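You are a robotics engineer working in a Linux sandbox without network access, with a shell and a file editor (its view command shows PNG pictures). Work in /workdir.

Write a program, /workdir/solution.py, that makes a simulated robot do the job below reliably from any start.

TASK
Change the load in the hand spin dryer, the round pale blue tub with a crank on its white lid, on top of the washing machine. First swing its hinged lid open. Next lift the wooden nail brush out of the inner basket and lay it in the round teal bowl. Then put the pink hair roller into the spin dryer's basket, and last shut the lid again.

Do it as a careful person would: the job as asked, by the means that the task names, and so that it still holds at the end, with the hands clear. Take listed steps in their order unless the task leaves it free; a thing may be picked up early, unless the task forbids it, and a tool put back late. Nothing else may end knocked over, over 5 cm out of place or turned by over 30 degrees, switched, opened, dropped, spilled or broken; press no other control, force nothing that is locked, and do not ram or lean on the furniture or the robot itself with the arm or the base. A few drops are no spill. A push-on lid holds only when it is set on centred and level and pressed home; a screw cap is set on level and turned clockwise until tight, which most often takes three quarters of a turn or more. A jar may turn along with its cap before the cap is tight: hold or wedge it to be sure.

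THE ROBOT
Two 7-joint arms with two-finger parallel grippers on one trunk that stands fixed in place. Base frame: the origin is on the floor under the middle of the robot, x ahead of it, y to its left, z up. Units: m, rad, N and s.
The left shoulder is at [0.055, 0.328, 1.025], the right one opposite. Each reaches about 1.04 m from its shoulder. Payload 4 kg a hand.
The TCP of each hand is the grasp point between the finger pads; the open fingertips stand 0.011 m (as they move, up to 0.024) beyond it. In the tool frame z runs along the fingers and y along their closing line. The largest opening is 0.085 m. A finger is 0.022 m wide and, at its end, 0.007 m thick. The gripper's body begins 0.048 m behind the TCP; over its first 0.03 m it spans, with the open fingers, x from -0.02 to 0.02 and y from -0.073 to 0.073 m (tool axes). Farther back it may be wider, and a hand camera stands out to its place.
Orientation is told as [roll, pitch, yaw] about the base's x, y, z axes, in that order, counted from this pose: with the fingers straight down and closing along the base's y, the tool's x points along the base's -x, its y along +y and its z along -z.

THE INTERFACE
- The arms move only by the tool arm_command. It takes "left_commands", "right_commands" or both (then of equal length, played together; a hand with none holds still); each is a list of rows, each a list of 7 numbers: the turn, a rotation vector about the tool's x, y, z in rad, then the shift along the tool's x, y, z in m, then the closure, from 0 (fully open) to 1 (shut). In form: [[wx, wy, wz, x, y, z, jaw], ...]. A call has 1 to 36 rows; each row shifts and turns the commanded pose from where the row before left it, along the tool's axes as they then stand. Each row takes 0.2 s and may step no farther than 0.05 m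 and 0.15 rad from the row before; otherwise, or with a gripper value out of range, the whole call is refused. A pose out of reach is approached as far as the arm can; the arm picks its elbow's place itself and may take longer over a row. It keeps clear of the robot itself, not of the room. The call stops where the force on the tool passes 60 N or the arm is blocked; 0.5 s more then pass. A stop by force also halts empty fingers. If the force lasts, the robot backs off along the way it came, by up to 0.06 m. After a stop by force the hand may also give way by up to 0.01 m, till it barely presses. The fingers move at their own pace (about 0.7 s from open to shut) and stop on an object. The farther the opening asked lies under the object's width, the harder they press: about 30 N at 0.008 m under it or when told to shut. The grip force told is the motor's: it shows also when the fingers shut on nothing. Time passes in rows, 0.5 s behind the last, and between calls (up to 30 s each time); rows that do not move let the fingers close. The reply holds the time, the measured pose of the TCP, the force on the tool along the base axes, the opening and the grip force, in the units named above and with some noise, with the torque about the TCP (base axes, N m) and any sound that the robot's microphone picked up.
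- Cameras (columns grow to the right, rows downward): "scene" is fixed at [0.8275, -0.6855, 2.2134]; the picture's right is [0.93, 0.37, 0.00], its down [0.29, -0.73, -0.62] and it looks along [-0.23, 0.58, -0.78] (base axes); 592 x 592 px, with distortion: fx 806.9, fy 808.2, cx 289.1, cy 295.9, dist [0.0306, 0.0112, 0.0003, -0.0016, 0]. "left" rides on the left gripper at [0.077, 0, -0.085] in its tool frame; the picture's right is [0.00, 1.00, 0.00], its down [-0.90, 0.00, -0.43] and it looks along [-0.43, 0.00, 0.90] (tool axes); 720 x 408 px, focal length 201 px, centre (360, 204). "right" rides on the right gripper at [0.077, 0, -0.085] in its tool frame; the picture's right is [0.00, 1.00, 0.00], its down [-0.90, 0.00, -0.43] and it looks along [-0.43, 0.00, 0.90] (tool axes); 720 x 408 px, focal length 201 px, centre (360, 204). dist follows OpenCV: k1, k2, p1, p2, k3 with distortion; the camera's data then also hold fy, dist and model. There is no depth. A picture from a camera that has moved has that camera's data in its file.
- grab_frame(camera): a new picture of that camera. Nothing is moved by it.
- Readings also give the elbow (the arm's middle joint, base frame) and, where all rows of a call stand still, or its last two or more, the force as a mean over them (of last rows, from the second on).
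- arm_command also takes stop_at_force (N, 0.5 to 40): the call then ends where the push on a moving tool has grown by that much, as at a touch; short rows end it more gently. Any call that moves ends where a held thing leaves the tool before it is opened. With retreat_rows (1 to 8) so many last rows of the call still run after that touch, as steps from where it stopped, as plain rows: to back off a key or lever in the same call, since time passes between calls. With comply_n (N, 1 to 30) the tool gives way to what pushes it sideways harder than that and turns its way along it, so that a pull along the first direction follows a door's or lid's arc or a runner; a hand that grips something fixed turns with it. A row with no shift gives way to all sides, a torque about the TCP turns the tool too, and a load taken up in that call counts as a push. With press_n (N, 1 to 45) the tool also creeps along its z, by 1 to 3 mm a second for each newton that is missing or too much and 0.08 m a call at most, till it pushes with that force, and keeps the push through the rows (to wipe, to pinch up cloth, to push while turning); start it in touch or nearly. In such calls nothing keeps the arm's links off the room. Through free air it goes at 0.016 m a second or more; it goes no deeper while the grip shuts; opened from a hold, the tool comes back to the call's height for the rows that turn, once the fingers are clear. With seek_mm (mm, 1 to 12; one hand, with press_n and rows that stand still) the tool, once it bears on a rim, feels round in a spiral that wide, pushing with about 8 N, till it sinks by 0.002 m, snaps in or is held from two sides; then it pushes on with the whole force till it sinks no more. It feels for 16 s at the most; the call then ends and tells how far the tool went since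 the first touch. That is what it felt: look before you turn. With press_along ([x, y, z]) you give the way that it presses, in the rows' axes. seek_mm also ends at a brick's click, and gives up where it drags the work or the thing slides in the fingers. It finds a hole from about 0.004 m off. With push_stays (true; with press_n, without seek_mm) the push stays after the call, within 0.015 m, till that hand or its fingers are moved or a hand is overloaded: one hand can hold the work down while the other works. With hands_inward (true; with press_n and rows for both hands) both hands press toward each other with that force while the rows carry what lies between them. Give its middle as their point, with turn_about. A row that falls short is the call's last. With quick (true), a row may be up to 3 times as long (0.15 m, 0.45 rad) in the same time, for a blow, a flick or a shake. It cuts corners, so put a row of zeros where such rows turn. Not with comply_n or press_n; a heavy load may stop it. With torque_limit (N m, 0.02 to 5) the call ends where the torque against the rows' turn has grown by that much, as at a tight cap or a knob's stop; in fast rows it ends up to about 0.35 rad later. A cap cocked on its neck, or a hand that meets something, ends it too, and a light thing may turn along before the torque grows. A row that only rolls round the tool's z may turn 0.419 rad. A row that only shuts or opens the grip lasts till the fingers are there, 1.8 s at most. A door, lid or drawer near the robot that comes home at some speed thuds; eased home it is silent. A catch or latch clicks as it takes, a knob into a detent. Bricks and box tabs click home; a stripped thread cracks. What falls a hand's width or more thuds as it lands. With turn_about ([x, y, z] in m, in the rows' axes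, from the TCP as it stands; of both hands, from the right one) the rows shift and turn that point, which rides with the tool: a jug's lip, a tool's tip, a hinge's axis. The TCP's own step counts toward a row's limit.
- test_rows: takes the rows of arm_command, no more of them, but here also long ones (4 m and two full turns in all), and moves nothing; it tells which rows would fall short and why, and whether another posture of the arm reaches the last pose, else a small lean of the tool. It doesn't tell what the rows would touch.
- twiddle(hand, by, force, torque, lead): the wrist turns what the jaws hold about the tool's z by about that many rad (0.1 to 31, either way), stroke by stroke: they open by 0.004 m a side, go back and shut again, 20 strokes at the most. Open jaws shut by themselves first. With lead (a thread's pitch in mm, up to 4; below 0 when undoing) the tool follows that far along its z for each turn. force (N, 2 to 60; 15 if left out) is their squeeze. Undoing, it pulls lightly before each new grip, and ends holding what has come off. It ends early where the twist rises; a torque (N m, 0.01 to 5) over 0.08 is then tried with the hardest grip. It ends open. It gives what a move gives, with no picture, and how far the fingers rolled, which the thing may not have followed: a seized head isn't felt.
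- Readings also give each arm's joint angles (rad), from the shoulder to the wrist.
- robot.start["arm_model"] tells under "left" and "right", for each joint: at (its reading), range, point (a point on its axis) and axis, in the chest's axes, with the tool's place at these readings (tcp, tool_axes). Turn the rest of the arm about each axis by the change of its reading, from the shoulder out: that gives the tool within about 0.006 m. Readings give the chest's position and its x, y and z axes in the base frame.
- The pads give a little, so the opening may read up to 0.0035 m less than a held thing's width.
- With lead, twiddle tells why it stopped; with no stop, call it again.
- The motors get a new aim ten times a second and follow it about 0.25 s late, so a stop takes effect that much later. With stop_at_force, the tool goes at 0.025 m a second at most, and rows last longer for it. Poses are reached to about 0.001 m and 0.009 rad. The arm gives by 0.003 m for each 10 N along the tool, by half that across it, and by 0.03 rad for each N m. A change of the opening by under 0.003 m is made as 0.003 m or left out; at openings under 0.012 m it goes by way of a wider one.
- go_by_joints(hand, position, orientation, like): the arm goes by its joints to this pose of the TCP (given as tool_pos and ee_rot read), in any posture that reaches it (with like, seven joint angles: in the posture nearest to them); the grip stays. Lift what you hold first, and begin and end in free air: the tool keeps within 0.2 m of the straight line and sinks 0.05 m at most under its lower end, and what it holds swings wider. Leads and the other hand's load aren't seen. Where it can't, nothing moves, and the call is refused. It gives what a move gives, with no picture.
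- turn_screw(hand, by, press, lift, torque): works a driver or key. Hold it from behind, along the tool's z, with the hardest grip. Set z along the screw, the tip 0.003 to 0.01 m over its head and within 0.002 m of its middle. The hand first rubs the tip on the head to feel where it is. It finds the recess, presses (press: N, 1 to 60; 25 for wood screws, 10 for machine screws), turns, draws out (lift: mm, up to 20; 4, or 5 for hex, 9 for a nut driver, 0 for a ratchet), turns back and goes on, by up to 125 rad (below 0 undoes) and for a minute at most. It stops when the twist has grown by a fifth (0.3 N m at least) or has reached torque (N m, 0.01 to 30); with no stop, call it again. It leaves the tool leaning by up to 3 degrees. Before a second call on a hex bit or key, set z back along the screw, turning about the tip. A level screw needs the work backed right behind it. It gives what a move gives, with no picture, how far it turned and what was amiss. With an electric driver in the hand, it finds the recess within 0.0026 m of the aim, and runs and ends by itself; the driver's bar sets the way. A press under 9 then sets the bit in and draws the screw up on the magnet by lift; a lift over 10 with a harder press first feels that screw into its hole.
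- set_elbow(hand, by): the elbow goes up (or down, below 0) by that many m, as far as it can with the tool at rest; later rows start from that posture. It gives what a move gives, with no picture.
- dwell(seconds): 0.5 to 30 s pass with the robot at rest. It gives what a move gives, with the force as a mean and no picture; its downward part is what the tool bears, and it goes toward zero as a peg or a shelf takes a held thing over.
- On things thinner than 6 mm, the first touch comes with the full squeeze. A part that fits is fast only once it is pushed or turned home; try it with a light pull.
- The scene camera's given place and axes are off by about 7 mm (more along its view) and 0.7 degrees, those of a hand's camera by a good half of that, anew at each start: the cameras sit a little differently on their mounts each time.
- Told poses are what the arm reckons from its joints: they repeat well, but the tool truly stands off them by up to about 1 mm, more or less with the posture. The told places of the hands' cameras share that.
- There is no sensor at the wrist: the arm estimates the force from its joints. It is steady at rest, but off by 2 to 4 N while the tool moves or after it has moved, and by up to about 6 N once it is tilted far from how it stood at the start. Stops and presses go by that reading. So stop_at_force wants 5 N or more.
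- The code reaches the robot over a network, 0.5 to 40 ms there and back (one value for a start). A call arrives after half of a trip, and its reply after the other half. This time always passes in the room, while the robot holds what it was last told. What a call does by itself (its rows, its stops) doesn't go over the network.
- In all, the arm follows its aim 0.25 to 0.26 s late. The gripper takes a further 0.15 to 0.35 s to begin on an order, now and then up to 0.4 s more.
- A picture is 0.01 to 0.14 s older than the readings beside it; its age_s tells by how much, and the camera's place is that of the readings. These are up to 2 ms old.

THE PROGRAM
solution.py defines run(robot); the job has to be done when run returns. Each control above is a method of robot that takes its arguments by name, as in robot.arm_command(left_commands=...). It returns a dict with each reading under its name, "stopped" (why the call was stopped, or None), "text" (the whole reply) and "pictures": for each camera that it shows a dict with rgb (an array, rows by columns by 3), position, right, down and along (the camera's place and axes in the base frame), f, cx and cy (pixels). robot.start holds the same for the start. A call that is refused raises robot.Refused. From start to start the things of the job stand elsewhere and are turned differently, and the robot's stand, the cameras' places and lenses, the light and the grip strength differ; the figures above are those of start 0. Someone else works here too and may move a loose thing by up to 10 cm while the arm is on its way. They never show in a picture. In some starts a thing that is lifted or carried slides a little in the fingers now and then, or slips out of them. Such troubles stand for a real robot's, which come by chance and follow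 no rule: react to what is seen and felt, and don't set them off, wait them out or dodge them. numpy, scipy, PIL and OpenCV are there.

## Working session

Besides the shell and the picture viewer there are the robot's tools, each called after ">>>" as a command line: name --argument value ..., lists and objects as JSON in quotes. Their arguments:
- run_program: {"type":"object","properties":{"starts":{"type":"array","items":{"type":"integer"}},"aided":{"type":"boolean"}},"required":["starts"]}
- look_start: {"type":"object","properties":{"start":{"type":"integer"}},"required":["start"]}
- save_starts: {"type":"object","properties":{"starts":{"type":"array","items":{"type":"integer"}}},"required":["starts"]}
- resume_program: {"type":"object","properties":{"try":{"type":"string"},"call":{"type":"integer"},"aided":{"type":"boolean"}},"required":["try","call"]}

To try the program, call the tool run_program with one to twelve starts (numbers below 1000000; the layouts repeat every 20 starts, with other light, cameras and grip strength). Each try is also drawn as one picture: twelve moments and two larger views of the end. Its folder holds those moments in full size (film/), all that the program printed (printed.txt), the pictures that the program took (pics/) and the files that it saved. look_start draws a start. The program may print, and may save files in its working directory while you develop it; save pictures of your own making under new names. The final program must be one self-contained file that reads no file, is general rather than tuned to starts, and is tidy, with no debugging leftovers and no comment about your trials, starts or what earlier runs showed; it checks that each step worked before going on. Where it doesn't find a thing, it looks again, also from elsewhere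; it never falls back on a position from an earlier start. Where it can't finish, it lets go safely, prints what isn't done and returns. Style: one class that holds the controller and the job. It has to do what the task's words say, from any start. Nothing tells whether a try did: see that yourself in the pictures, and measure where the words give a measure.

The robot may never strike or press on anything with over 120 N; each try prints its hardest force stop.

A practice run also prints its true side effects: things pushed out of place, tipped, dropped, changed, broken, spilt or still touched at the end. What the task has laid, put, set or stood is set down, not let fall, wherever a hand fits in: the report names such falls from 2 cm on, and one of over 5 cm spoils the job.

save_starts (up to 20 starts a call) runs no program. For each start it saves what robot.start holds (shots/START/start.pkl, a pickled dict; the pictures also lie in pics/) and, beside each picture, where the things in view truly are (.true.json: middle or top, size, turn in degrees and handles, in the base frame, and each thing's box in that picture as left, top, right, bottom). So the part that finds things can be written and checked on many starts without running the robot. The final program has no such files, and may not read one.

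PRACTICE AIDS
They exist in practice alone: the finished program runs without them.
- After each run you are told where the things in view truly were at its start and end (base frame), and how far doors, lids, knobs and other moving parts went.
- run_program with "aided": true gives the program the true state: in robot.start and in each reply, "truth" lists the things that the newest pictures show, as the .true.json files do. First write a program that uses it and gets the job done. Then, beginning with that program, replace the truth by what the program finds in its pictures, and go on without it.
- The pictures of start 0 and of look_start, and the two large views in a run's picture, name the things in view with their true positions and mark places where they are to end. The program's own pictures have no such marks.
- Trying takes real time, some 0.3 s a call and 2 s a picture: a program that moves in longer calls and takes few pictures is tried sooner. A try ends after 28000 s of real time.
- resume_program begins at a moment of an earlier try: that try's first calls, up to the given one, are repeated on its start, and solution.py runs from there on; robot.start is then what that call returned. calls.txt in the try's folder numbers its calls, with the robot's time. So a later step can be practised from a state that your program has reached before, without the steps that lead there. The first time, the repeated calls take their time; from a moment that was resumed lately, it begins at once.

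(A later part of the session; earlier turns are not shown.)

View /workdir/dev/m.png

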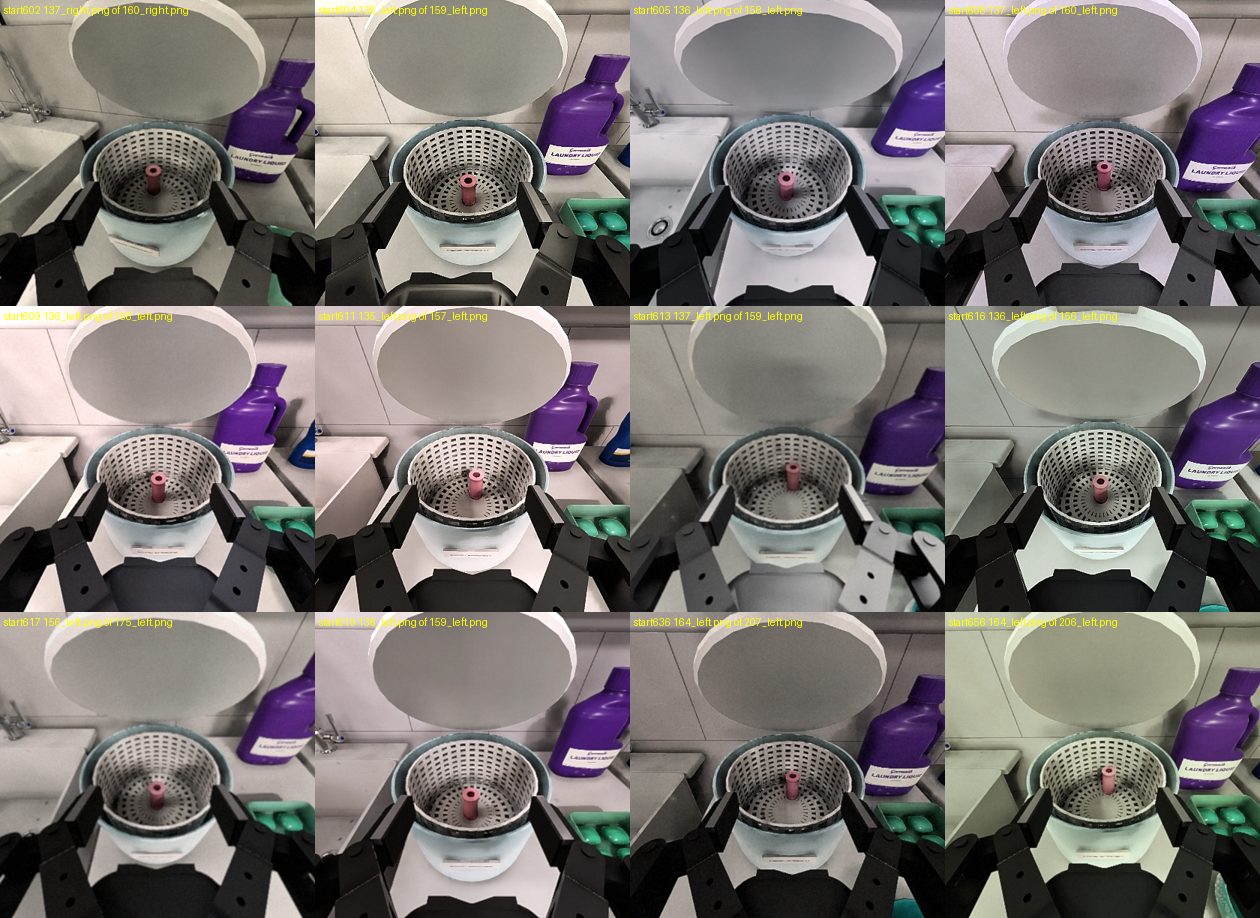

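View /workdir/runs/039_start656/film.png

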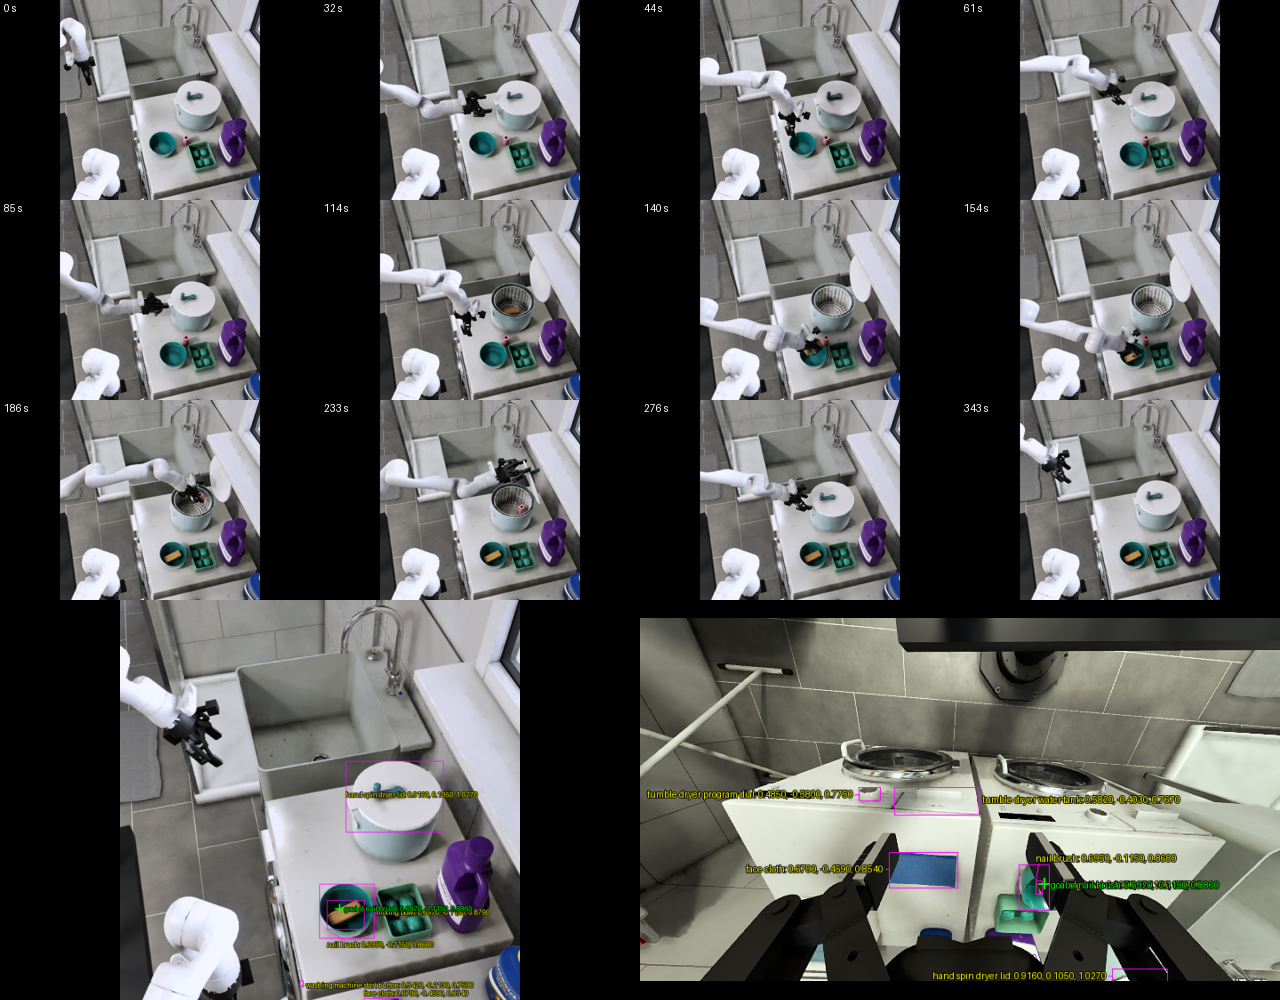

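>>> run_program --starts '[700,701,703,706,707,710,712,714,715,718,728,742]'

```text
start 700: the program ran to its end; ended at 253 s after 130 calls; force stops 0; side effects: none; picture: runs/040_start700/film.png
truly, at the start (base frame, m): hand spin dryer lid middle [0.742, 0.341, 1.037], turned to -0.0 degrees (shut 0.0, open 100.0); mixing bowl middle [0.564, 0.051, 0.889], turned 3.0 degrees; hair roller middle [0.563, 0.305, 0.891], turned 104.0 degrees; spin dryer crank middle [0.708, 0.339, 1.061], turned to 0.0 degrees (shut 0.0, open 360.0); washing machine soap drawer middle [0.573, 0.309, 0.779], slid to 0.0 (shut 0.0, open 0.2); tumble dryer program dial middle [0.504, -0.507, 0.786], turned to -0.0 degrees (shut 0.0, open 315.0); tumble dryer water tank middle [0.577, -0.319, 0.777], slid to 0.0 (shut 0.0, open 0.2); face cloth middle [0.68, -0.362, 0.865], its own corners [[0.631, -0.476, 0.862], [0.635, -0.475, 0.869], [0.626, -0.256, 0.868], [0.621, -0.256, 0.862]], 53% lying open; washing machine program dial middle [0.491, 0.123, 0.786], turned to -0.0 degrees (shut 0.0, open 315.0); hand spin dryer middle [0.743, 0.341, 0.944], turned -87.0 degrees
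truly, at the end (base frame, m): hand spin dryer lid middle [0.739, 0.343, 1.037], turned to -0.0 degrees (shut 0.0, open 100.0); nail brush middle [0.562, 0.051, 0.878], turned -28.0 degrees; mixing bowl middle [0.564, 0.051, 0.889], turned 3.0 degrees; spin dryer crank middle [0.704, 0.342, 1.061], turned to 0.0 degrees (shut 0.0, open 360.0); tumble dryer program dial middle [0.504, -0.507, 0.786], turned to -0.0 degrees (shut 0.0, open 315.0); tumble dryer water tank middle [0.577, -0.319, 0.777], slid to 0.0 (shut 0.0, open 0.2); face cloth middle [0.68, -0.362, 0.865], its own corners [[0.631, -0.476, 0.862], [0.635, -0.475, 0.869], [0.626, -0.256, 0.868], [0.621, -0.256, 0.862]], 53% lying open; hand spin dryer middle [0.739, 0.343, 0.944], turned -89.0 degrees; laundry capsule middle [0.674, 0.097, 0.873], turned -87.0 degrees; laundry capsule tub middle [0.699, 0.068, 0.884], turned -87.0 degrees
truly, parts that move: hand spin dryer lid turns from 0 (shut) to 100 (open) degrees: -0 at the start, -0 to 93.8 on the way, -0 at the end; spin dryer crank turns from 0 (shut) to 360 (open) degrees: 0 at the start, 0 to 0 on the way, 0 at the end; washing machine soap drawer slides from 0 (shut) to 200 (open) mm: 0 at the start, 0 to 0 on the way, 0 at the end; tumble dryer program dial turns from 0 (shut) to 315 (open) degrees: -0 at the start, -0 to -0 on the way, -0 at the end; tumble dryer water tank slides from 0 (shut) to 200 (open) mm: 0 at the start, 0 to 0 on the way, 0 at the end; washing machine program dial turns from 0 (shut) to 315 (open) degrees: -0 at the start, -0 to -0 on the way, -0 at the end; spin dryer basket turns from 0 (shut) to 360 (open) degrees: -0 at the start, -0 to -0 on the way, -0 at the end; spin dryer basket turns from 0 (shut) to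 360 (open) degrees: -0 at the start, -0.6 to 0.7 on the way, 0.7 at the end
Done: open the lid.
Done: lay the nail brush in the bowl.
Done: put the hair roller into the basket.
Done: shut the lid.

start 701: the program ran to its end; ended at 246 s after 131 calls; force stops 0; side effects: none; picture: runs/040_start701/film.png
truly, at the start (base frame, m): hand spin dryer lid middle [0.761, 0.207, 1.024], turned to -0.0 degrees (shut 0.0, open 100.0); mixing bowl middle [0.556, -0.064, 0.876], turned -3.0 degrees; hair roller middle [0.53, 0.286, 0.878], turned 63.0 degrees; spin dryer crank middle [0.726, 0.209, 1.049], turned to 0.0 degrees (shut 0.0, open 360.0); face cloth middle [0.634, -0.418, 0.852], its own corners [[0.574, -0.526, 0.849], [0.578, -0.526, 0.856], [0.59, -0.306, 0.855], [0.586, -0.307, 0.849]], 53% lying open; tumble dryer water tank middle [0.536, -0.365, 0.765], slid to 0.0 (shut 0.0, open 0.2); tumble dryer program dial middle [0.445, -0.544, 0.773], turned to -0.0 degrees (shut 0.0, open 315.0); washing machine soap drawer middle [0.593, 0.26, 0.766], slid to 0.0 (shut 0.0, open 0.2)
truly, at the end (base frame, m): hand spin dryer lid middle [0.754, 0.205, 1.024], turned to -0.0 degrees (shut 0.0, open 100.0); nail brush middle [0.556, -0.064, 0.866], turned -38.0 degrees; mixing bowl middle [0.556, -0.064, 0.876], turned -3.0 degrees; spin dryer crank middle [0.72, 0.207, 1.049], turned to 0.0 degrees (shut 0.0, open 360.0); face cloth middle [0.634, -0.418, 0.852], its own corners [[0.574, -0.526, 0.849], [0.578, -0.526, 0.856], [0.59, -0.306, 0.855], [0.586, -0.307, 0.849]], 53% lying open; tumble dryer water tank middle [0.536, -0.365, 0.765], slid to 0.0 (shut 0.0, open 0.2); tumble dryer program dial middle [0.445,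 -0.544, 0.773], turned to -0.0 degrees (shut 0.0, open 315.0); hand spin dryer middle [0.755, 0.205, 0.931], turned -92.0 degrees
truly, parts that move: hand spin dryer lid turns from 0 (shut) to 100 (open) degrees: -0 at the start, -0 to 94.1 on the way, -0 at the end; spin dryer crank turns from 0 (shut) to 360 (open) degrees: 0 at the start, 0 to 0 on the way, 0 at the end; tumble dryer water tank slides from 0 (shut) to 200 (open) mm: 0 at the start, 0 to 0 on the way, 0 at the end; tumble dryer program dial turns from 0 (shut) to 315 (open) degrees: -0 at the start, -0 to -0 on the way, -0 at the end; washing machine soap drawer slides from 0 (shut) to 200 (open) mm: 0 at the start, 0 to 0 on the way, 0 at the end; washing machine program dial turns from 0 (shut) to 315 (open) degrees: -0 at the start, -0 to -0 on the way, -0 at the end; spin dryer basket turns from 0 (shut) to 360 (open) degrees: -0 at the start, -0.2 to -0 on the way, -0.2 at the end; spin dryer basket turns from 0 (shut) to 360 (open) degrees: -0 at the start, -0 to -0 on the way, 0 at the end
Done: open the lid.
Done: lay the nail brush in the bowl.
Done: put the hair roller into the basket.
Done: shut the lid.

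start 703: the program ran to its end; ended at 257 s after 134 calls; force stops 0; side effects: none; picture: runs/040_start703/film.png
truly, at the start (base frame, m): hand spin dryer lid middle [0.778, 0.192, 1.036], turned to -0.0 degrees (shut 0.0, open 100.0); mixing bowl middle [0.587, -0.088, 0.888], turned 0.0 degrees; hair roller middle [0.627, 0.178, 0.89], turned 20.0 degrees; spin dryer crank middle [0.744, 0.192, 1.06], turned to 0.0 degrees (shut 0.0, open 360.0); tumble dryer water tank middle [0.581, -0.392, 0.776], slid to 0.0 (shut 0.0, open 0.2); face cloth middle [0.682, -0.44, 0.863], its own corners [[0.627, -0.551, 0.861], [0.631, -0.551, 0.867], [0.632, -0.331, 0.866], [0.628, -0.331, 0.861]], 53% lying open; washing machine soap drawer middle [0.608, 0.235, 0.777], slid to 0.0 (shut 0.0, open 0.2); tumble dryer program dial middle [0.499, -0.576, 0.784], turned to -0.0 degrees (shut 0.0, open 315.0)
truly, at the end (base frame, m): hand spin dryer lid middle [0.767, 0.189, 1.036], turned to -0.0 degrees (shut 0.0, open 100.0); nail brush middle [0.585, -0.087, 0.877], turned -38.0 degrees; mixing bowl middle [0.587, -0.089, 0.888], turned 0.0 degrees; spin dryer crank middle [0.733, 0.189, 1.06], turned to 0.0 degrees (shut 0.0, open 360.0); tumble dryer water tank middle [0.581, -0.392, 0.776], slid to 0.0 (shut 0.0, open 0.2); face cloth middle [0.682, -0.44, 0.863], its own corners [[0.627, -0.551, 0.861], [0.631, -0.551, 0.867], [0.632, -0.331, 0.866], [0.628, -0.331, 0.861]], 53% lying open; hand spin dryer middle [0.767, 0.189, 0.943], turned -90.0 degrees; tumble dryer program dial middle [0.499, -0.576, 0.784], turned to -0.0 degrees (shut 0.0, open 315.0)
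truly, parts that move: hand spin dryer lid turns from 0 (shut) to 100 (open) degrees: -0 at the start, -0 to 94 on the way, -0 at the end; spin dryer crank turns from 0 (shut) to 360 (open) degrees: 0 at the start, 0 to 0 on the way, 0 at the end; tumble dryer water tank slides from 0 (shut) to 200 (open) mm: 0 at the start, 0 to 0 on the way, 0 at the end; washing machine soap drawer slides from 0 (shut) to 200 (open) mm: 0 at the start, 0 to 0 on the way, 0 at the end; tumble dryer program dial turns from 0 (shut) to 315 (open) degrees: -0 at the start, -0 to -0 on the way, -0 at the end; washing machine program dial turns from 0 (shut) to 315 (open) degrees: -0 at the start, -0 to -0 on the way, -0 at the end; spin dryer basket turns from 0 (shut) to 360 (open) degrees: -0 at the start, -0.3 to -0 on the way, -0.3 at the end; spin dryer basket turns from 0 (shut) to 360 (open) degrees: -0 at the start, -0.3 to 0.2 on the way, -0.3 at the end
Done: open the lid.
Done: lay the nail brush in the bowl.
Done: put the hair roller into the basket.
Done: shut the lid.

start 706: the program ran to its end; ended at 261 s after 134 calls; force stops 0; side effects: none; picture: runs/040_start706/film.png
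truly, at the start (base frame, m): hand spin dryer lid middle [0.791, 0.167, 1.03], turned to -0.0 degrees (shut 0.0, open 100.0); mixing bowl middle [0.619, -0.127, 0.882], turned 4.0 degrees; hair roller middle [0.578, 0.138, 0.884], turned 154.0 degrees; spin dryer crank middle [0.756, 0.164, 1.054], turned to 0.0 degrees (shut 0.0, open 360.0); washing machine soap drawer middle [0.609, 0.31, 0.772], slid to 0.0 (shut 0.0, open 0.2); tumble dryer program dial middle [0.558, -0.506, 0.778], turned to -0.0 degrees (shut 0.0, open 315.0); washing machine program dial middle [0.531, 0.123, 0.778], turned to -0.0 degrees (shut 0.0, open 315.0); tumble dryer water tank middle [0.627, -0.317, 0.77], slid to 0.0 (shut 0.0, open 0.2)
truly, at the end (base frame, m): hand spin dryer lid middle [0.789, 0.167, 1.03], turned to -0.0 degrees (shut 0.0, open 100.0); nail brush middle [0.618, -0.124, 0.871], turned -39.0 degrees; mixing bowl middle [0.62, -0.127, 0.882], turned 4.0 degrees; spin dryer crank middle [0.755, 0.164, 1.054], turned to -0.0 degrees (shut 0.0, open 360.0); tumble dryer program dial middle [0.558, -0.506, 0.778], turned to -0.0 degrees (shut 0.0, open 315.0); tumble dryer water tank middle [0.627, -0.317, 0.77], slid to 0.0 (shut 0.0, open 0.2)
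truly, parts that move: hand spin dryer lid turns from 0 (shut) to 100 (open) degrees: -0 at the start, -0 to 94.6 on the way, -0 at the end; spin dryer crank turns from 0 (shut) to 360 (open) degrees: 0 at the start, 0 to 0 on the way, -0 at the end; washing machine soap drawer slides from 0 (shut) to 200 (open) mm: 0 at the start, 0 to 0 on the way, 0 at the end; tumble dryer program dial turns from 0 (shut) to 315 (open) degrees: -0 at the start, -0 to -0 on the way, -0 at the end; washing machine program dial turns from 0 (shut) to 315 (open) degrees: -0 at the start, -0 to -0 on the way, -0 at the end; tumble dryer water tank slides from 0 (shut) to 200 (open) mm: 0 at the start, 0 to 0 on the way, 0 at the end; spin dryer basket turns from 0 (shut) to 360 (open) degrees: -0 at the start, -0 to 0.2 on the way, -0 at the end; spin dryer basket turns from 0 (shut) to 360 (open) degrees: -0 at the start, -0 to 0.1 on the way, 0.1 at the end
Done: open the lid.
Done: lay the nail brush in the bowl.
Done: put the hair roller into the basket.
Done: shut the lid.

start 707: the program ran to its end; ended at 250 s after 130 calls; force stops 0; side effects: none; picture: runs/040_start707/film.png
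truly, at the start (base frame, m): hand spin dryer lid middle [0.737, 0.292, 1.035], turned to -0.0 degrees (shut 0.0, open 100.0); mixing bowl middle [0.56, 0.002, 0.887], turned 3.0 degrees; hair roller middle [0.555, -0.105, 0.889], turned 75.0 degrees; spin dryer crank middle [0.703, 0.29, 1.059], turned to 0.0 degrees (shut 0.0, open 360.0); tumble dryer water tank middle [0.572, -0.354, 0.775], slid to 0.0 (shut 0.0, open 0.2); washing machine soap drawer middle [0.567, 0.274, 0.776], slid to 0.0 (shut 0.0, open 0.2); face cloth middle [0.676, -0.397, 0.862], its own corners [[0.626, -0.511, 0.86], [0.63, -0.51, 0.866], [0.621, -0.29, 0.865], [0.616, -0.291, 0.86]], 53% lying open; tumble dryer program dial middle [0.499, -0.541, 0.783], turned to -0.0 degrees (shut 0.0, open 315.0); hand spin dryer middle [0.738, 0.292, 0.942], turned -87.0 degrees; washing machine program dial middle [0.486, 0.089, 0.783], turned to -0.0 degrees (shut 0.0, open 315.0)
truly, at the end (base frame, m): hand spin dryer lid middle [0.733, 0.291, 1.035], turned to -0.0 degrees (shut 0.0, open 100.0); nail brush middle [0.558, 0.002, 0.876], turned -33.0 degrees; mixing bowl middle [0.56, 0.002, 0.887], turned 3.0 degrees; spin dryer crank middle [0.699, 0.289, 1.059], turned to 0.0 degrees (shut 0.0, open 360.0); hand spin dryer middle [0.733, 0.291, 0.942], turned -87.0 degrees; tumble dryer water tank middle [0.572, -0.354, 0.775], slid to 0.0 (shut 0.0, open 0.2); face cloth middle [0.676, -0.397, 0.862], its own corners [[0.626, -0.511, 0.86], [0.63, -0.51, 0.866], [0.621, -0.29, 0.865], [0.616, -0.291, 0.86]], 53% lying open; tumble dryer program dial middle [0.499, -0.541, 0.783], turned to -0.0 degrees (shut 0.0, open 315.0); laundry capsule middle [0.67, 0.048, 0.871], turned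 -87.0 degrees
truly, parts that move: hand spin dryer lid turns from 0 (shut) to 100 (open) degrees: -0 at the start, -0 to 94.8 on the way, -0 at the end; spin dryer crank turns from 0 (shut) to 360 (open) degrees: 0 at the start, 0 to 0 on the way, 0 at the end; tumble dryer water tank slides from 0 (shut) to 200 (open) mm: 0 at the start, 0 to 0 on the way, 0 at the end; washing machine soap drawer slides from 0 (shut) to 200 (open) mm: 0 at the start, 0 to 0 on the way, 0 at the end; tumble dryer program dial turns from 0 (shut) to 315 (open) degrees: -0 at the start, -0 to -0 on the way, -0 at the end; washing machine program dial turns from 0 (shut) to 315 (open) degrees: -0 at the start, -0 to -0 on the way, -0 at the end; spin dryer basket turns from 0 (shut) to 360 (open) degrees: -0 at the start, -0 to -0 on the way, -0 at the end; spin dryer basket turns from 0 (shut) to 360 (open) degrees: -0 at the start, -1.2 to -0 on the way, -1 at the end
Done: open the lid.
Done: lay the nail brush in the bowl.
Done: put the hair roller into the basket.
Done: shut the lid.

start 710: the program ran to its end; ended at 265 s after 134 calls; force stops 0; side effects: none; picture: runs/040_start710/film.png
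truly, at the start (base frame, m): hand spin dryer lid middle [0.822, 0.208, 1.034], turned to -0.0 degrees (shut 0.0, open 100.0); mixing bowl middle [0.614, -0.061, 0.886], turned -3.0 degrees; hair roller middle [0.63, 0.107, 0.888], turned 116.0 degrees; tumble dryer water tank middle [0.591, -0.374, 0.775], slid to 0.0 (shut 0.0, open 0.2); face cloth middle [0.689, -0.428, 0.862], its own corners [[0.628, -0.536, 0.859], [0.632, -0.535, 0.866], [0.646, -0.316, 0.865], [0.641, -0.316, 0.859]], 53% lying open; tumble dryer program dial middle [0.499, -0.553, 0.783], turned to -0.0 degrees (shut 0.0, open 315.0); washing machine start button middle [0.546, -0.185, 0.767], slid to -0.0 (shut 0.0, open 0.002); spin dryer crank middle [0.787, 0.21, 1.059], turned to 0.0 degrees (shut 0.0, open 360.0)
truly, at the end (base frame, m): hand spin dryer lid middle [0.82, 0.21, 1.034], turned to -0.0 degrees (shut 0.0, open 100.0); nail brush middle [0.613, -0.062, 0.876], turned -35.0 degrees; mixing bowl middle [0.614, -0.061, 0.886], turned -3.0 degrees; spin dryer crank middle [0.785, 0.213, 1.059], turned to 0.0 degrees (shut 0.0, open 360.0); tumble dryer water tank middle [0.591, -0.374, 0.775], slid to 0.0 (shut 0.0, open 0.2); face cloth middle [0.689, -0.428, 0.862], its own corners [[0.628, -0.536, 0.859], [0.632, -0.535, 0.866], [0.646, -0.316, 0.865], [0.641, -0.316, 0.859]], 53% lying open; tumble dryer program dial middle [0.499, -0.553, 0.783], turned to -0.0 degrees (shut 0.0, open 315.0)
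truly, parts that move: hand spin dryer lid turns from 0 (shut) to 100 (open) degrees: -0 at the start, -0 to 93.8 on the way, -0 at the end; tumble dryer water tank slides from 0 (shut) to 200 (open) mm: 0 at the start, 0 to 0 on the way, 0 at the end; tumble dryer program dial turns from 0 (shut) to 315 (open) degrees: -0 at the start, -0 to -0 on the way, -0 at the end; washing machine start button slides from 0 (shut) to 2 (open) mm: -0 at the start, -0 to -0 on the way, -0 at the end; spin dryer crank turns from 0 (shut) to 360 (open) degrees: 0 at the start, 0 to 0 on the way, 0 at the end; washing machine program dial turns from 0 (shut) to 315 (open) degrees: -0 at the start, -0 to -0 on the way, -0 at the end; washing machine soap drawer slides from 0 (shut) to 200 (open) mm: 0 at the start, 0 to 0 on the way, 0 at the end; spin dryer basket turns from 0 (shut) to 360 (open) degrees: -0 at the start, -0 to -0 on the way, -0 at the end
Done: open the lid.
Done: lay the nail brush in the bowl.
Done: put the hair roller into the basket.
Done: shut the lid.

start 712: the program ran to its end; ended at 262 s after 134 calls; force stops 0; side effects: none; picture: runs/040_start712/film.png
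truly, at the start (base frame, m): hand spin dryer lid middle [0.781, 0.279, 1.022], turned to -0.0 degrees (shut 0.0, open 100.0); mixing bowl middle [0.595, -0.005, 0.874], turned 1.0 degrees; hair roller middle [0.615, 0.188, 0.876], turned 67.0 degrees; spin dryer crank middle [0.747, 0.279, 1.047], turned to 0.0 degrees (shut 0.0, open 360.0); tumble dryer water tank middle [0.596, -0.38, 0.763], slid to 0.0 (shut 0.0, open 0.2); face cloth middle [0.699, -0.426, 0.85], its own corners [[0.645, -0.538, 0.847], [0.65, -0.538, 0.854], [0.647, -0.318, 0.853], [0.642, -0.318, 0.847]], 53% lying open; washing machine soap drawer middle [0.611, 0.248, 0.764], slid to 0.0 (shut 0.0, open 0.2); tumble dryer program dial middle [0.518, -0.565, 0.771], turned to -0.0 degrees (shut 0.0, open 315.0)
truly, at the end (base frame, m): hand spin dryer lid middle [0.77, 0.278, 1.022], turned to -0.0 degrees (shut 0.0, open 100.0); nail brush middle [0.592, -0.003, 0.864], turned -32.0 degrees; mixing bowl middle [0.595, -0.005, 0.874], turned 1.0 degrees; spin dryer crank middle [0.735, 0.278, 1.047], turned to -0.0 degrees (shut 0.0, open 360.0); tumble dryer water tank middle [0.596, -0.38, 0.763], slid to 0.0 (shut 0.0, open 0.2); face cloth middle [0.699, -0.426, 0.85], its own corners [[0.645, -0.538, 0.847], [0.65, -0.538, 0.854], [0.647, -0.318, 0.853], [0.642, -0.318, 0.847]], 53% lying open; hand spin dryer middle [0.77, 0.278, 0.929], turned -89.0 degrees; tumble dryer program dial middle [0.518, -0.565, 0.771], turned to -0.0 degrees (shut 0.0, open 315.0)
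truly, parts that move: hand spin dryer lid turns from 0 (shut) to 100 (open) degrees: -0 at the start, -0 to 94.1 on the way, -0 at the end; spin dryer crank turns from 0 (shut) to 360 (open) degrees: 0 at the start, 0 to 0 on the way, -0 at the end; tumble dryer water tank slides from 0 (shut) to 200 (open) mm: 0 at the start, 0 to 0 on the way, 0 at the end; washing machine soap drawer slides from 0 (shut) to 200 (open) mm: 0 at the start, 0 to 0 on the way, 0 at the end; tumble dryer program dial turns from 0 (shut) to 315 (open) degrees: -0 at the start, -0 to -0 on the way, -0 at the end; washing machine program dial turns from 0 (shut) to 315 (open) degrees: -0 at the start, -0 to -0 on the way, -0 at the end; washing machine power button slides from 0 (shut) to 2 (open) mm: -0 at the start, -0 to -0 on the way, -0 at the end; spin dryer basket turns from 0 (shut) to 360 (open) degrees: -0 at the start, -0.2 to -0 on the way, -0.1 at the end
Done: open the lid.
Done: lay the nail brush in the bowl.
Done: put the hair roller into the basket.
Done: shut the lid.

start 714: the program ran to its end; ended at 263 s after 134 calls; force stops 0; side effects: none; picture: runs/040_start714/film.png
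truly, at the start (base frame, m): hand spin dryer lid middle [0.768, 0.239, 1.026], turned to -0.0 degrees (shut 0.0, open 100.0); mixing bowl middle [0.588, -0.049, 0.878], turned 2.0 degrees; hair roller middle [0.597, 0.147, 0.88], turned 44.0 degrees; spin dryer crank middle [0.734, 0.238, 1.051], turned to 0.0 degrees (shut 0.0, open 360.0); tumble dryer water tank middle [0.596, -0.395, 0.767], slid to 0.0 (shut 0.0, open 0.2); washing machine soap drawer middle [0.598, 0.233, 0.768], slid to 0.0 (shut 0.0, open 0.2); face cloth middle [0.699, -0.439, 0.854], its own corners [[0.648, -0.553, 0.851], [0.653, -0.552, 0.858], [0.645, -0.332, 0.857], [0.641, -0.333, 0.851]], 53% lying open
truly, at the end (base frame, m): hand spin dryer lid middle [0.764, 0.239, 1.026], turned to -0.0 degrees (shut 0.0, open 100.0); nail brush middle [0.584, -0.049, 0.868], turned -35.0 degrees; mixing bowl middle [0.588, -0.049, 0.878], turned 2.0 degrees; spin dryer crank middle [0.729, 0.238, 1.051], turned to -0.0 degrees (shut 0.0, open 360.0); tumble dryer water tank middle [0.596, -0.395, 0.767], slid to 0.0 (shut 0.0, open 0.2); hand spin dryer middle [0.764, 0.239, 0.933], turned -88.0 degrees; face cloth middle [0.699, -0.439, 0.854], its own corners [[0.648, -0.553, 0.851], [0.653, -0.552, 0.858], [0.645, -0.332, 0.857], [0.641, -0.333, 0.851]], 53% lying open
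truly, parts that move: hand spin dryer lid turns from 0 (shut) to 100 (open) degrees: -0 at the start, -0 to 94 on the way, -0 at the end; spin dryer crank turns from 0 (shut) to 360 (open) degrees: 0 at the start, 0 to 0 on the way, -0 at the end; tumble dryer water tank slides from 0 (shut) to 200 (open) mm: 0 at the start, 0 to 0 on the way, 0 at the end; washing machine soap drawer slides from 0 (shut) to 200 (open) mm: 0 at the start, 0 to 0 on the way, 0 at the end; washing machine program dial turns from 0 (shut) to 315 (open) degrees: -0 at the start, -0 to -0 on the way, -0 at the end; spin dryer basket turns from 0 (shut) to 360 (open) degrees: -0 at the start, -0.3 to 0.1 on the way, -0 at the end; spin dryer basket turns from 0 (shut) to 360 (open) degrees: -0 at the start, -0.3 to 0.1 on the way, -0.3 at the end; washing machine power button slides from 0 (shut) to 2 (open) mm: -0 at the start, -0 to -0 on the way, -0 at the end
Done: open the lid.
Done: lay the nail brush in the bowl.
Done: put the hair roller into the basket.
Done: shut the lid.

start 715: the program ran to its end; ended at 268 s after 135 calls; force stops 0; side effects: none; picture: runs/040_start715/film.png
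truly, at the start (base frame, m): hand spin dryer lid middle [0.798, 0.312, 1.021], turned to -0.0 degrees (shut 0.0, open 100.0); mixing bowl middle [0.623, 0.021, 0.873], turned 3.0 degrees; hair roller middle [0.57, 0.301, 0.874], turned -145.0 degrees; spin dryer crank middle [0.764, 0.31, 1.045], turned to 0.0 degrees (shut 0.0, open 360.0); tumble dryer program dial middle [0.564, -0.495, 0.769], turned to -0.0 degrees (shut 0.0, open 315.0); washing machine soap drawer middle [0.627, 0.32, 0.762], slid to 0.0 (shut 0.0, open 0.2); washing machine program dial middle [0.546, 0.135, 0.769], turned to -0.0 degrees (shut 0.0, open 315.0)
truly, at the end (base frame, m): hand spin dryer lid middle [0.796, 0.311, 1.021], turned to -0.0 degrees (shut 0.0, open 100.0); nail brush middle [0.623, 0.021, 0.862], turned -28.0 degrees; mixing bowl middle [0.623, 0.021, 0.873], turned 3.0 degrees; spin dryer crank middle [0.762, 0.31, 1.045], turned to -0.0 degrees (shut 0.0, open 360.0); tumble dryer program dial middle [0.564, -0.495, 0.769], turned to -0.0 degrees (shut 0.0, open 315.0)
truly, parts that move: hand spin dryer lid turns from 0 (shut) to 100 (open) degrees: -0 at the start, -0 to 94.1 on the way, -0 at the end; spin dryer crank turns from 0 (shut) to 360 (open) degrees: 0 at the start, 0 to 0 on the way, -0 at the end; tumble dryer program dial turns from 0 (shut) to 315 (open) degrees: -0 at the start, -0 to -0 on the way, -0 at the end; washing machine soap drawer slides from 0 (shut) to 200 (open) mm: 0 at the start, 0 to 0 on the way, 0 at the end; washing machine program dial turns from 0 (shut) to 315 (open) degrees: -0 at the start, -0 to -0 on the way, -0 at the end; spin dryer basket turns from 0 (shut) to 360 (open) degrees: -0 at the start, -1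 to -0 on the way, -0.7 at the end; spin dryer basket turns from 0 (shut) to 360 (open) degrees: -0 at the start, -1 to -0 on the way, -0.8 at the end; tumble dryer water tank slides from 0 (shut) to 200 (open) mm: 0 at the start, 0 to 0 on the way, 0 at the end
Done: open the lid.
Done: lay the nail brush in the bowl.
Done: put the hair roller into the basket.
Done: shut the lid.

start 718: the program ran to its end; ended at 270 s after 137 calls; force stops 0; side effects: none; picture: runs/040_start718/film.png
truly, at the start (base frame, m): hand spin dryer lid middle [0.783, 0.164, 1.03], turned to -0.0 degrees (shut 0.0, open 100.0); mixing bowl middle [0.593, -0.118, 0.882], turned 1.0 degrees; hair roller middle [0.58, 0.137, 0.884], turned -91.0 degrees; tumble dryer program dial middle [0.507, -0.517, 0.778], turned to -0.0 degrees (shut 0.0, open 315.0); tumble dryer water tank middle [0.588, -0.333, 0.77], slid to 0.0 (shut 0.0, open 0.2); spin dryer crank middle [0.748, 0.164, 1.054], turned to 0.0 degrees (shut 0.0, open 360.0); face cloth middle [0.689, -0.381, 0.857], its own corners [[0.635, -0.492, 0.855], [0.639, -0.492, 0.861], [0.639, -0.272, 0.86], [0.635, -0.272, 0.855]], 53% lying open; washing machine soap drawer middle [0.611, 0.294, 0.771], slid to 0.0 (shut 0.0, open 0.2); washing machine program dial middle [0.521, 0.113, 0.778], turned to -0.0 degrees (shut 0.0, open 315.0)
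truly, at the end (base frame, m): hand spin dryer lid middle [0.781, 0.165, 1.03], turned to -0.0 degrees (shut 0.0, open 100.0); nail brush middle [0.591, -0.116, 0.871], turned -40.0 degrees; mixing bowl middle [0.593, -0.118, 0.882], turned 1.0 degrees; spin dryer crank middle [0.746, 0.164, 1.054], turned to 0.0 degrees (shut 0.0, open 360.0); tumble dryer program dial middle [0.507, -0.517, 0.778], turned to -0.0 degrees (shut 0.0, open 315.0); tumble dryer water tank middle [0.588, -0.333, 0.77], slid to 0.0 (shut 0.0, open 0.2); face cloth middle [0.689, -0.381, 0.857], its own corners [[0.635, -0.492, 0.855], [0.639, -0.492, 0.861], [0.639, -0.272, 0.86], [0.635, -0.272, 0.855]], 53% lying open; hand spin dryer middle [0.781, 0.165, 0.937], turned -89.0 degrees
truly, parts that move: hand spin dryer lid turns from 0 (shut) to 100 (open) degrees: -0 at the start, -0 to 95 on the way, -0 at the end; tumble dryer program dial turns from 0 (shut) to 315 (open) degrees: -0 at the start, -0 to -0 on the way, -0 at the end; tumble dryer water tank slides from 0 (shut) to 200 (open) mm: 0 at the start, 0 to 0 on the way, 0 at the end; spin dryer crank turns from 0 (shut) to 360 (open) degrees: 0 at the start, 0 to 0 on the way, 0 at the end; washing machine soap drawer slides from 0 (shut) to 200 (open) mm: 0 at the start, 0 to 0 on the way, 0 at the end; washing machine program dial turns from 0 (shut) to 315 (open) degrees: -0 at the start, -0 to -0 on the way, -0 at the end; spin dryer basket turns from 0 (shut) to 360 (open) degrees: -0 at the start, -0 to -0 on the way, -0 at the end; spin dryer basket turns from 0 (shut) to 360 (open) degrees: -0 at the start, -0.8 to -0 on the way, -0.8 at the end
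Done: open the lid.
Done: lay the nail brush in the bowl.
Done: put the hair roller into the basket.
Done: shut the lid.

start 728: the program ran to its end; ended at 268 s after 134 calls; force stops 0; side effects: none; picture: runs/040_start728/film.png
truly, at the start (base frame, m): hand spin dryer lid middle [0.901, 0.216, 1.019], turned to -0.0 degrees (shut 0.0, open 100.0); mixing bowl middle [0.681, -0.088, 0.871], turned -140.0 degrees; hair roller middle [0.671, 0.048, 0.873], turned 153.0 degrees; tumble dryer program dial middle [0.556, -0.519, 0.767], turned to -0.0 degrees (shut 0.0, open 315.0); washing machine soap drawer middle [0.623, 0.296, 0.76], slid to 0.0 (shut 0.0, open 0.2); tumble dryer water tank middle [0.629, -0.332, 0.759], slid to 0.0 (shut 0.0, open 0.2)
truly, at the end (base frame, m): hand spin dryer lid middle [0.893, 0.214, 1.019], turned to -0.0 degrees (shut 0.0, open 100.0); nail brush middle [0.679, -0.089, 0.86], turned 26.0 degrees; mixing bowl middle [0.681, -0.088, 0.871], turned -140.0 degrees; spin dryer crank middle [0.858, 0.212, 1.043], turned to -0.0 degrees (shut 0.0, open 360.0); tumble dryer program dial middle [0.556, -0.519, 0.767], turned to -0.0 degrees (shut 0.0, open 315.0); tumble dryer water tank middle [0.629, -0.332, 0.759], slid to 0.0 (shut 0.0, open 0.2)
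truly, parts that move: hand spin dryer lid turns from 0 (shut) to 100 (open) degrees: -0 at the start, -0 to 93.6 on the way, -0 at the end; tumble dryer program dial turns from 0 (shut) to 315 (open) degrees: -0 at the start, -0 to -0 on the way, -0 at the end; washing machine soap drawer slides from 0 (shut) to 200 (open) mm: 0 at the start, 0 to 0 on the way, 0 at the end; tumble dryer water tank slides from 0 (shut) to 200 (open) mm: 0 at the start, 0 to 0 on the way, 0 at the end; spin dryer crank turns from 0 (shut) to 360 (open) degrees: 0 at the start, 0 to 0 on the way, -0 at the end; washing machine program dial turns from 0 (shut) to 315 (open) degrees: -0 at the start, -0 to -0 on the way, -0 at the end; spin dryer basket turns from 0 (shut) to 360 (open) degrees: -0 at the start, -0.7 to -0 on the way, -0.7 at the end; spin dryer basket turns from 0 (shut) to 360 (open) degrees: -0 at the start, -0.5 to -0 on the way, -0.5 at the end
Done: open the lid.
Done: lay the nail brush in the bowl.
Done: put the hair roller into the basket.
Done: shut the lid.

start 742: the program ran to its end; ended at 284 s after 136 calls; force stops 0; side effects: none; picture: runs/040_start742/film.png
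truly, at the start (base frame, m): hand spin dryer lid middle [0.787, -0.006, 1.036], turned to -0.0 degrees (shut 0.0, open 100.0); mixing bowl middle [0.564, -0.262, 0.888], turned -7.0 degrees; hair roller middle [0.557, 0.012, 0.889], turned -3.0 degrees; washing machine start button middle [0.502, -0.267, 0.768], slid to -0.0 (shut 0.0, open 0.002); laundry capsule middle [0.673, -0.295, 0.871], turned -97.0 degrees; tumble dryer water tank middle [0.535, -0.459, 0.776], slid to 0.0 (shut 0.0, open 0.2); face cloth middle [0.629, -0.518, 0.863], its own corners [[0.561, -0.623, 0.861], [0.566, -0.623, 0.867], [0.593, -0.404, 0.866], [0.589, -0.404, 0.86]], 53% lying open; laundry capsule middle [0.68, -0.235, 0.871], turned -97.0 degrees; laundry capsule tub middle [0.699, -0.268, 0.882], turned -97.0 degrees; washing machine power button middle [0.514, -0.163, 0.768], slid to -0.0 (shut 0.0, open 0.002); laundry capsule middle [0.719, -0.3, 0.871], turned -97.0 degrees; laundry capsule middle [0.726, -0.241, 0.871], turned -97.0 degrees
truly, at the end (base frame, m): hand spin dryer lid middle [0.783, -0.009, 1.036], turned to -0.0 degrees (shut 0.0, open 100.0); nail brush middle [0.562, -0.258, 0.877], turned -67.0 degrees; mixing bowl middle [0.564, -0.262, 0.888], turned -7.0 degrees; hair roller middle [0.813, 0.003, 0.931], turned 25.0 degrees; spin dryer crank middle [0.749, -0.006, 1.06], turned to -0.0 degrees (shut 0.0, open 360.0); laundry capsule middle [0.68, -0.235, 0.871], turned -97.0 degrees; laundry capsule middle [0.673, -0.295, 0.871], turned -97.0 degrees; laundry capsule tub middle [0.699, -0.268, 0.882], turned -97.0 degrees; laundry capsule middle [0.726, -0.241, 0.871], turned -97.0 degrees; laundry capsule middle [0.719, -0.3, 0.871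], turned -97.0 degrees
truly, parts that move: hand spin dryer lid turns from 0 (shut) to 100 (open) degrees: -0 at the start, -0 to 93.6 on the way, -0 at the end; washing machine start button slides from 0 (shut) to 2 (open) mm: -0 at the start, -0 to -0 on the way, -0 at the end; tumble dryer water tank slides from 0 (shut) to 200 (open) mm: 0 at the start, 0 to 0 on the way, 0 at the end; washing machine power button slides from 0 (shut) to 2 (open) mm: -0 at the start, -0 to -0 on the way, -0 at the end; spin dryer crank turns from 0 (shut) to 360 (open) degrees: 0 at the start, 0 to 0 on the way, -0 at the end; washing machine program dial turns from 0 (shut) to 315 (open) degrees: -0 at the start, -0 to -0 on the way, -0 at the end; washing machine soap drawer slides from 0 (shut) to 200 (open) mm: 0 at the start, 0 to 0 on the way, 0 at the end; spin dryer basket turns from 0 (shut) to 360 (open) degrees: -0 at the start, -0 to -0 on the way, -0 at the end
Done: open the lid.
Done: lay the nail brush in the bowl.
Done: put the hair roller into the basket.
Done: shut the lid.
```

```bash
cd /workdir && python dev/chk.py 040; cmp solution.py dev/bak4/solution_final_039.py && echo same; grep -h "Trying\|Giving" runs/039_*/printed.txt runs/040_*/printed.txt; python -m pyflakes solution.py 2>&1 | head; grep -n "^class \|print(" solution.py; grep -n "#" solution.py | grep -iv "^.*# -\{10,\}" | cut -c1-150; cat dev/p_vhelp.py | grep -n '"""' | cut -c1-150
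```

```text
same
Trying again: the nail brush seems to have moved.
python3.13: No module named pyflakes
415:class SpinDryerJob:
1326:                print(f"Trying again: {trouble}.")
1348:                print(f"Done: {steps.pop(0)[0]}.")
1350:            print(f"Giving up: {trouble}. Not done: {', '.join(name for name, _ in steps)}.")
1354:            print(f"The hand is not back at rest: {trouble}.")
15:# The robot (m, N).
23:BASKET_REACH = 0.858  # up to this far from the shoulder, the hand gets down into the basket
24:TOUCH, BUMP = 6.0, 10.0  # forces that end a guarded move
25:MOVED = 0.0065  # a thing seen this far off its place has been moved
26:SQUEEZE = 0.013  # the most by which a guarded move may cut into the margins of the models
27:UPWARD = 105 * DEG  # the hand's lean at the tab of the wide-open lid
29:# Where the search for things begins; all places and heights are then measured.
32:ROUND_DRYER = np.array([(-0.42, -0.62), (0.12, 0.62)])  # corners of a patch, in the dryer's axes
34:# The spin dryer. Heights count from the worktop. Places on the lid are given as
35:# (out from the hinge, along the hinge, above the hinge) with the lid shut.
45:# The bowl and the two loads. A load's long axis is its own x.
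53:# Range of hue (degrees), range of saturation and least brightness.
57:# A load is cut out with each of these factors on its least saturation.
59:# Where a load's colour is burnt out, it is paler and has these hues.
61:# Two blurs (pixels).
289:    # An edge with one face toward the eye is an outline; with both, only a faint crease.
392:    # Where a patch ends at glare, a finger or the picture's edge, the load may go on unseen.
554:            # An arm that is in its own way comes free by the joints, once the hand is high up.
757:        # Stretched highlights bring out white edges against a white ground.
1089:            # Bearing down a little keeps the loose tub from being lifted and drawn along.
1111:        # The lid stays put only while it is well open, so its last stretch is a single stroke.
1223:            # The tub widens upward, so a hand right beside it draws away as well.
1239:        # Where there is little room round the brush, sliding it out and squeezing in take turns.
1291:            # A load that has only fallen into its vessel is taken up once more and laid down.
1297:        # Glare can hide a pale load; it then counts if it was felt to land inside its vessel.
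2:    """Pixels at which points show; far outside the picture for those behind the camera."""
14:    """Where the line of sight through a pixel meets a level plane."""
21:    """Values of an image at a table of pixels; zero outside."""
35:    """Pixels of strongly coloured things, with the deep shade inside them."""
42:    """Pixels of the patches of a load's colour at each strictness, large and solid ones first."""
67:    """For each row: how much more of the inside points than of the outside ones lie in a mask."""
75:    """How well a pale blue band, as wide and tall as the tub's wall, shows over each foot point."""
87:    """How well teal ends at the rim of a bowl on each foot point, give or take a band."""
94:    """How well a load's colour ends at its outline, for each place of its middle."""
110:    """Points, directions and weights of the dryer's edges as an eye sees them, for each state."""
134:    """Mean sharpness of the pictures across the dryer's edges, for each state."""
151:    """Pixels of points for each error (shift, turn about the TCP) in how a hand camera sits."""
158:    """For each mounting error: how well the dark pads of the open fingers fill their outlines."""
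178:    """For each mounting error: how alike the fine detail at some points is from view to view."""
186:    """Cross-entropy search for the best-scoring state about a start; gives state and score."""
198:    """The level shift of a state that a picture speaks for; zero unless it fits clearly better."""
206:    """State of the dryer near a guess that best fits the pictures, and how well it does."""
219:    """Foot point of the bowl near a guess that best fits a picture, and how well it does."""
225:    """Pose of a load whose outline matches its patch in every view, and the misfit in pixels."""
```

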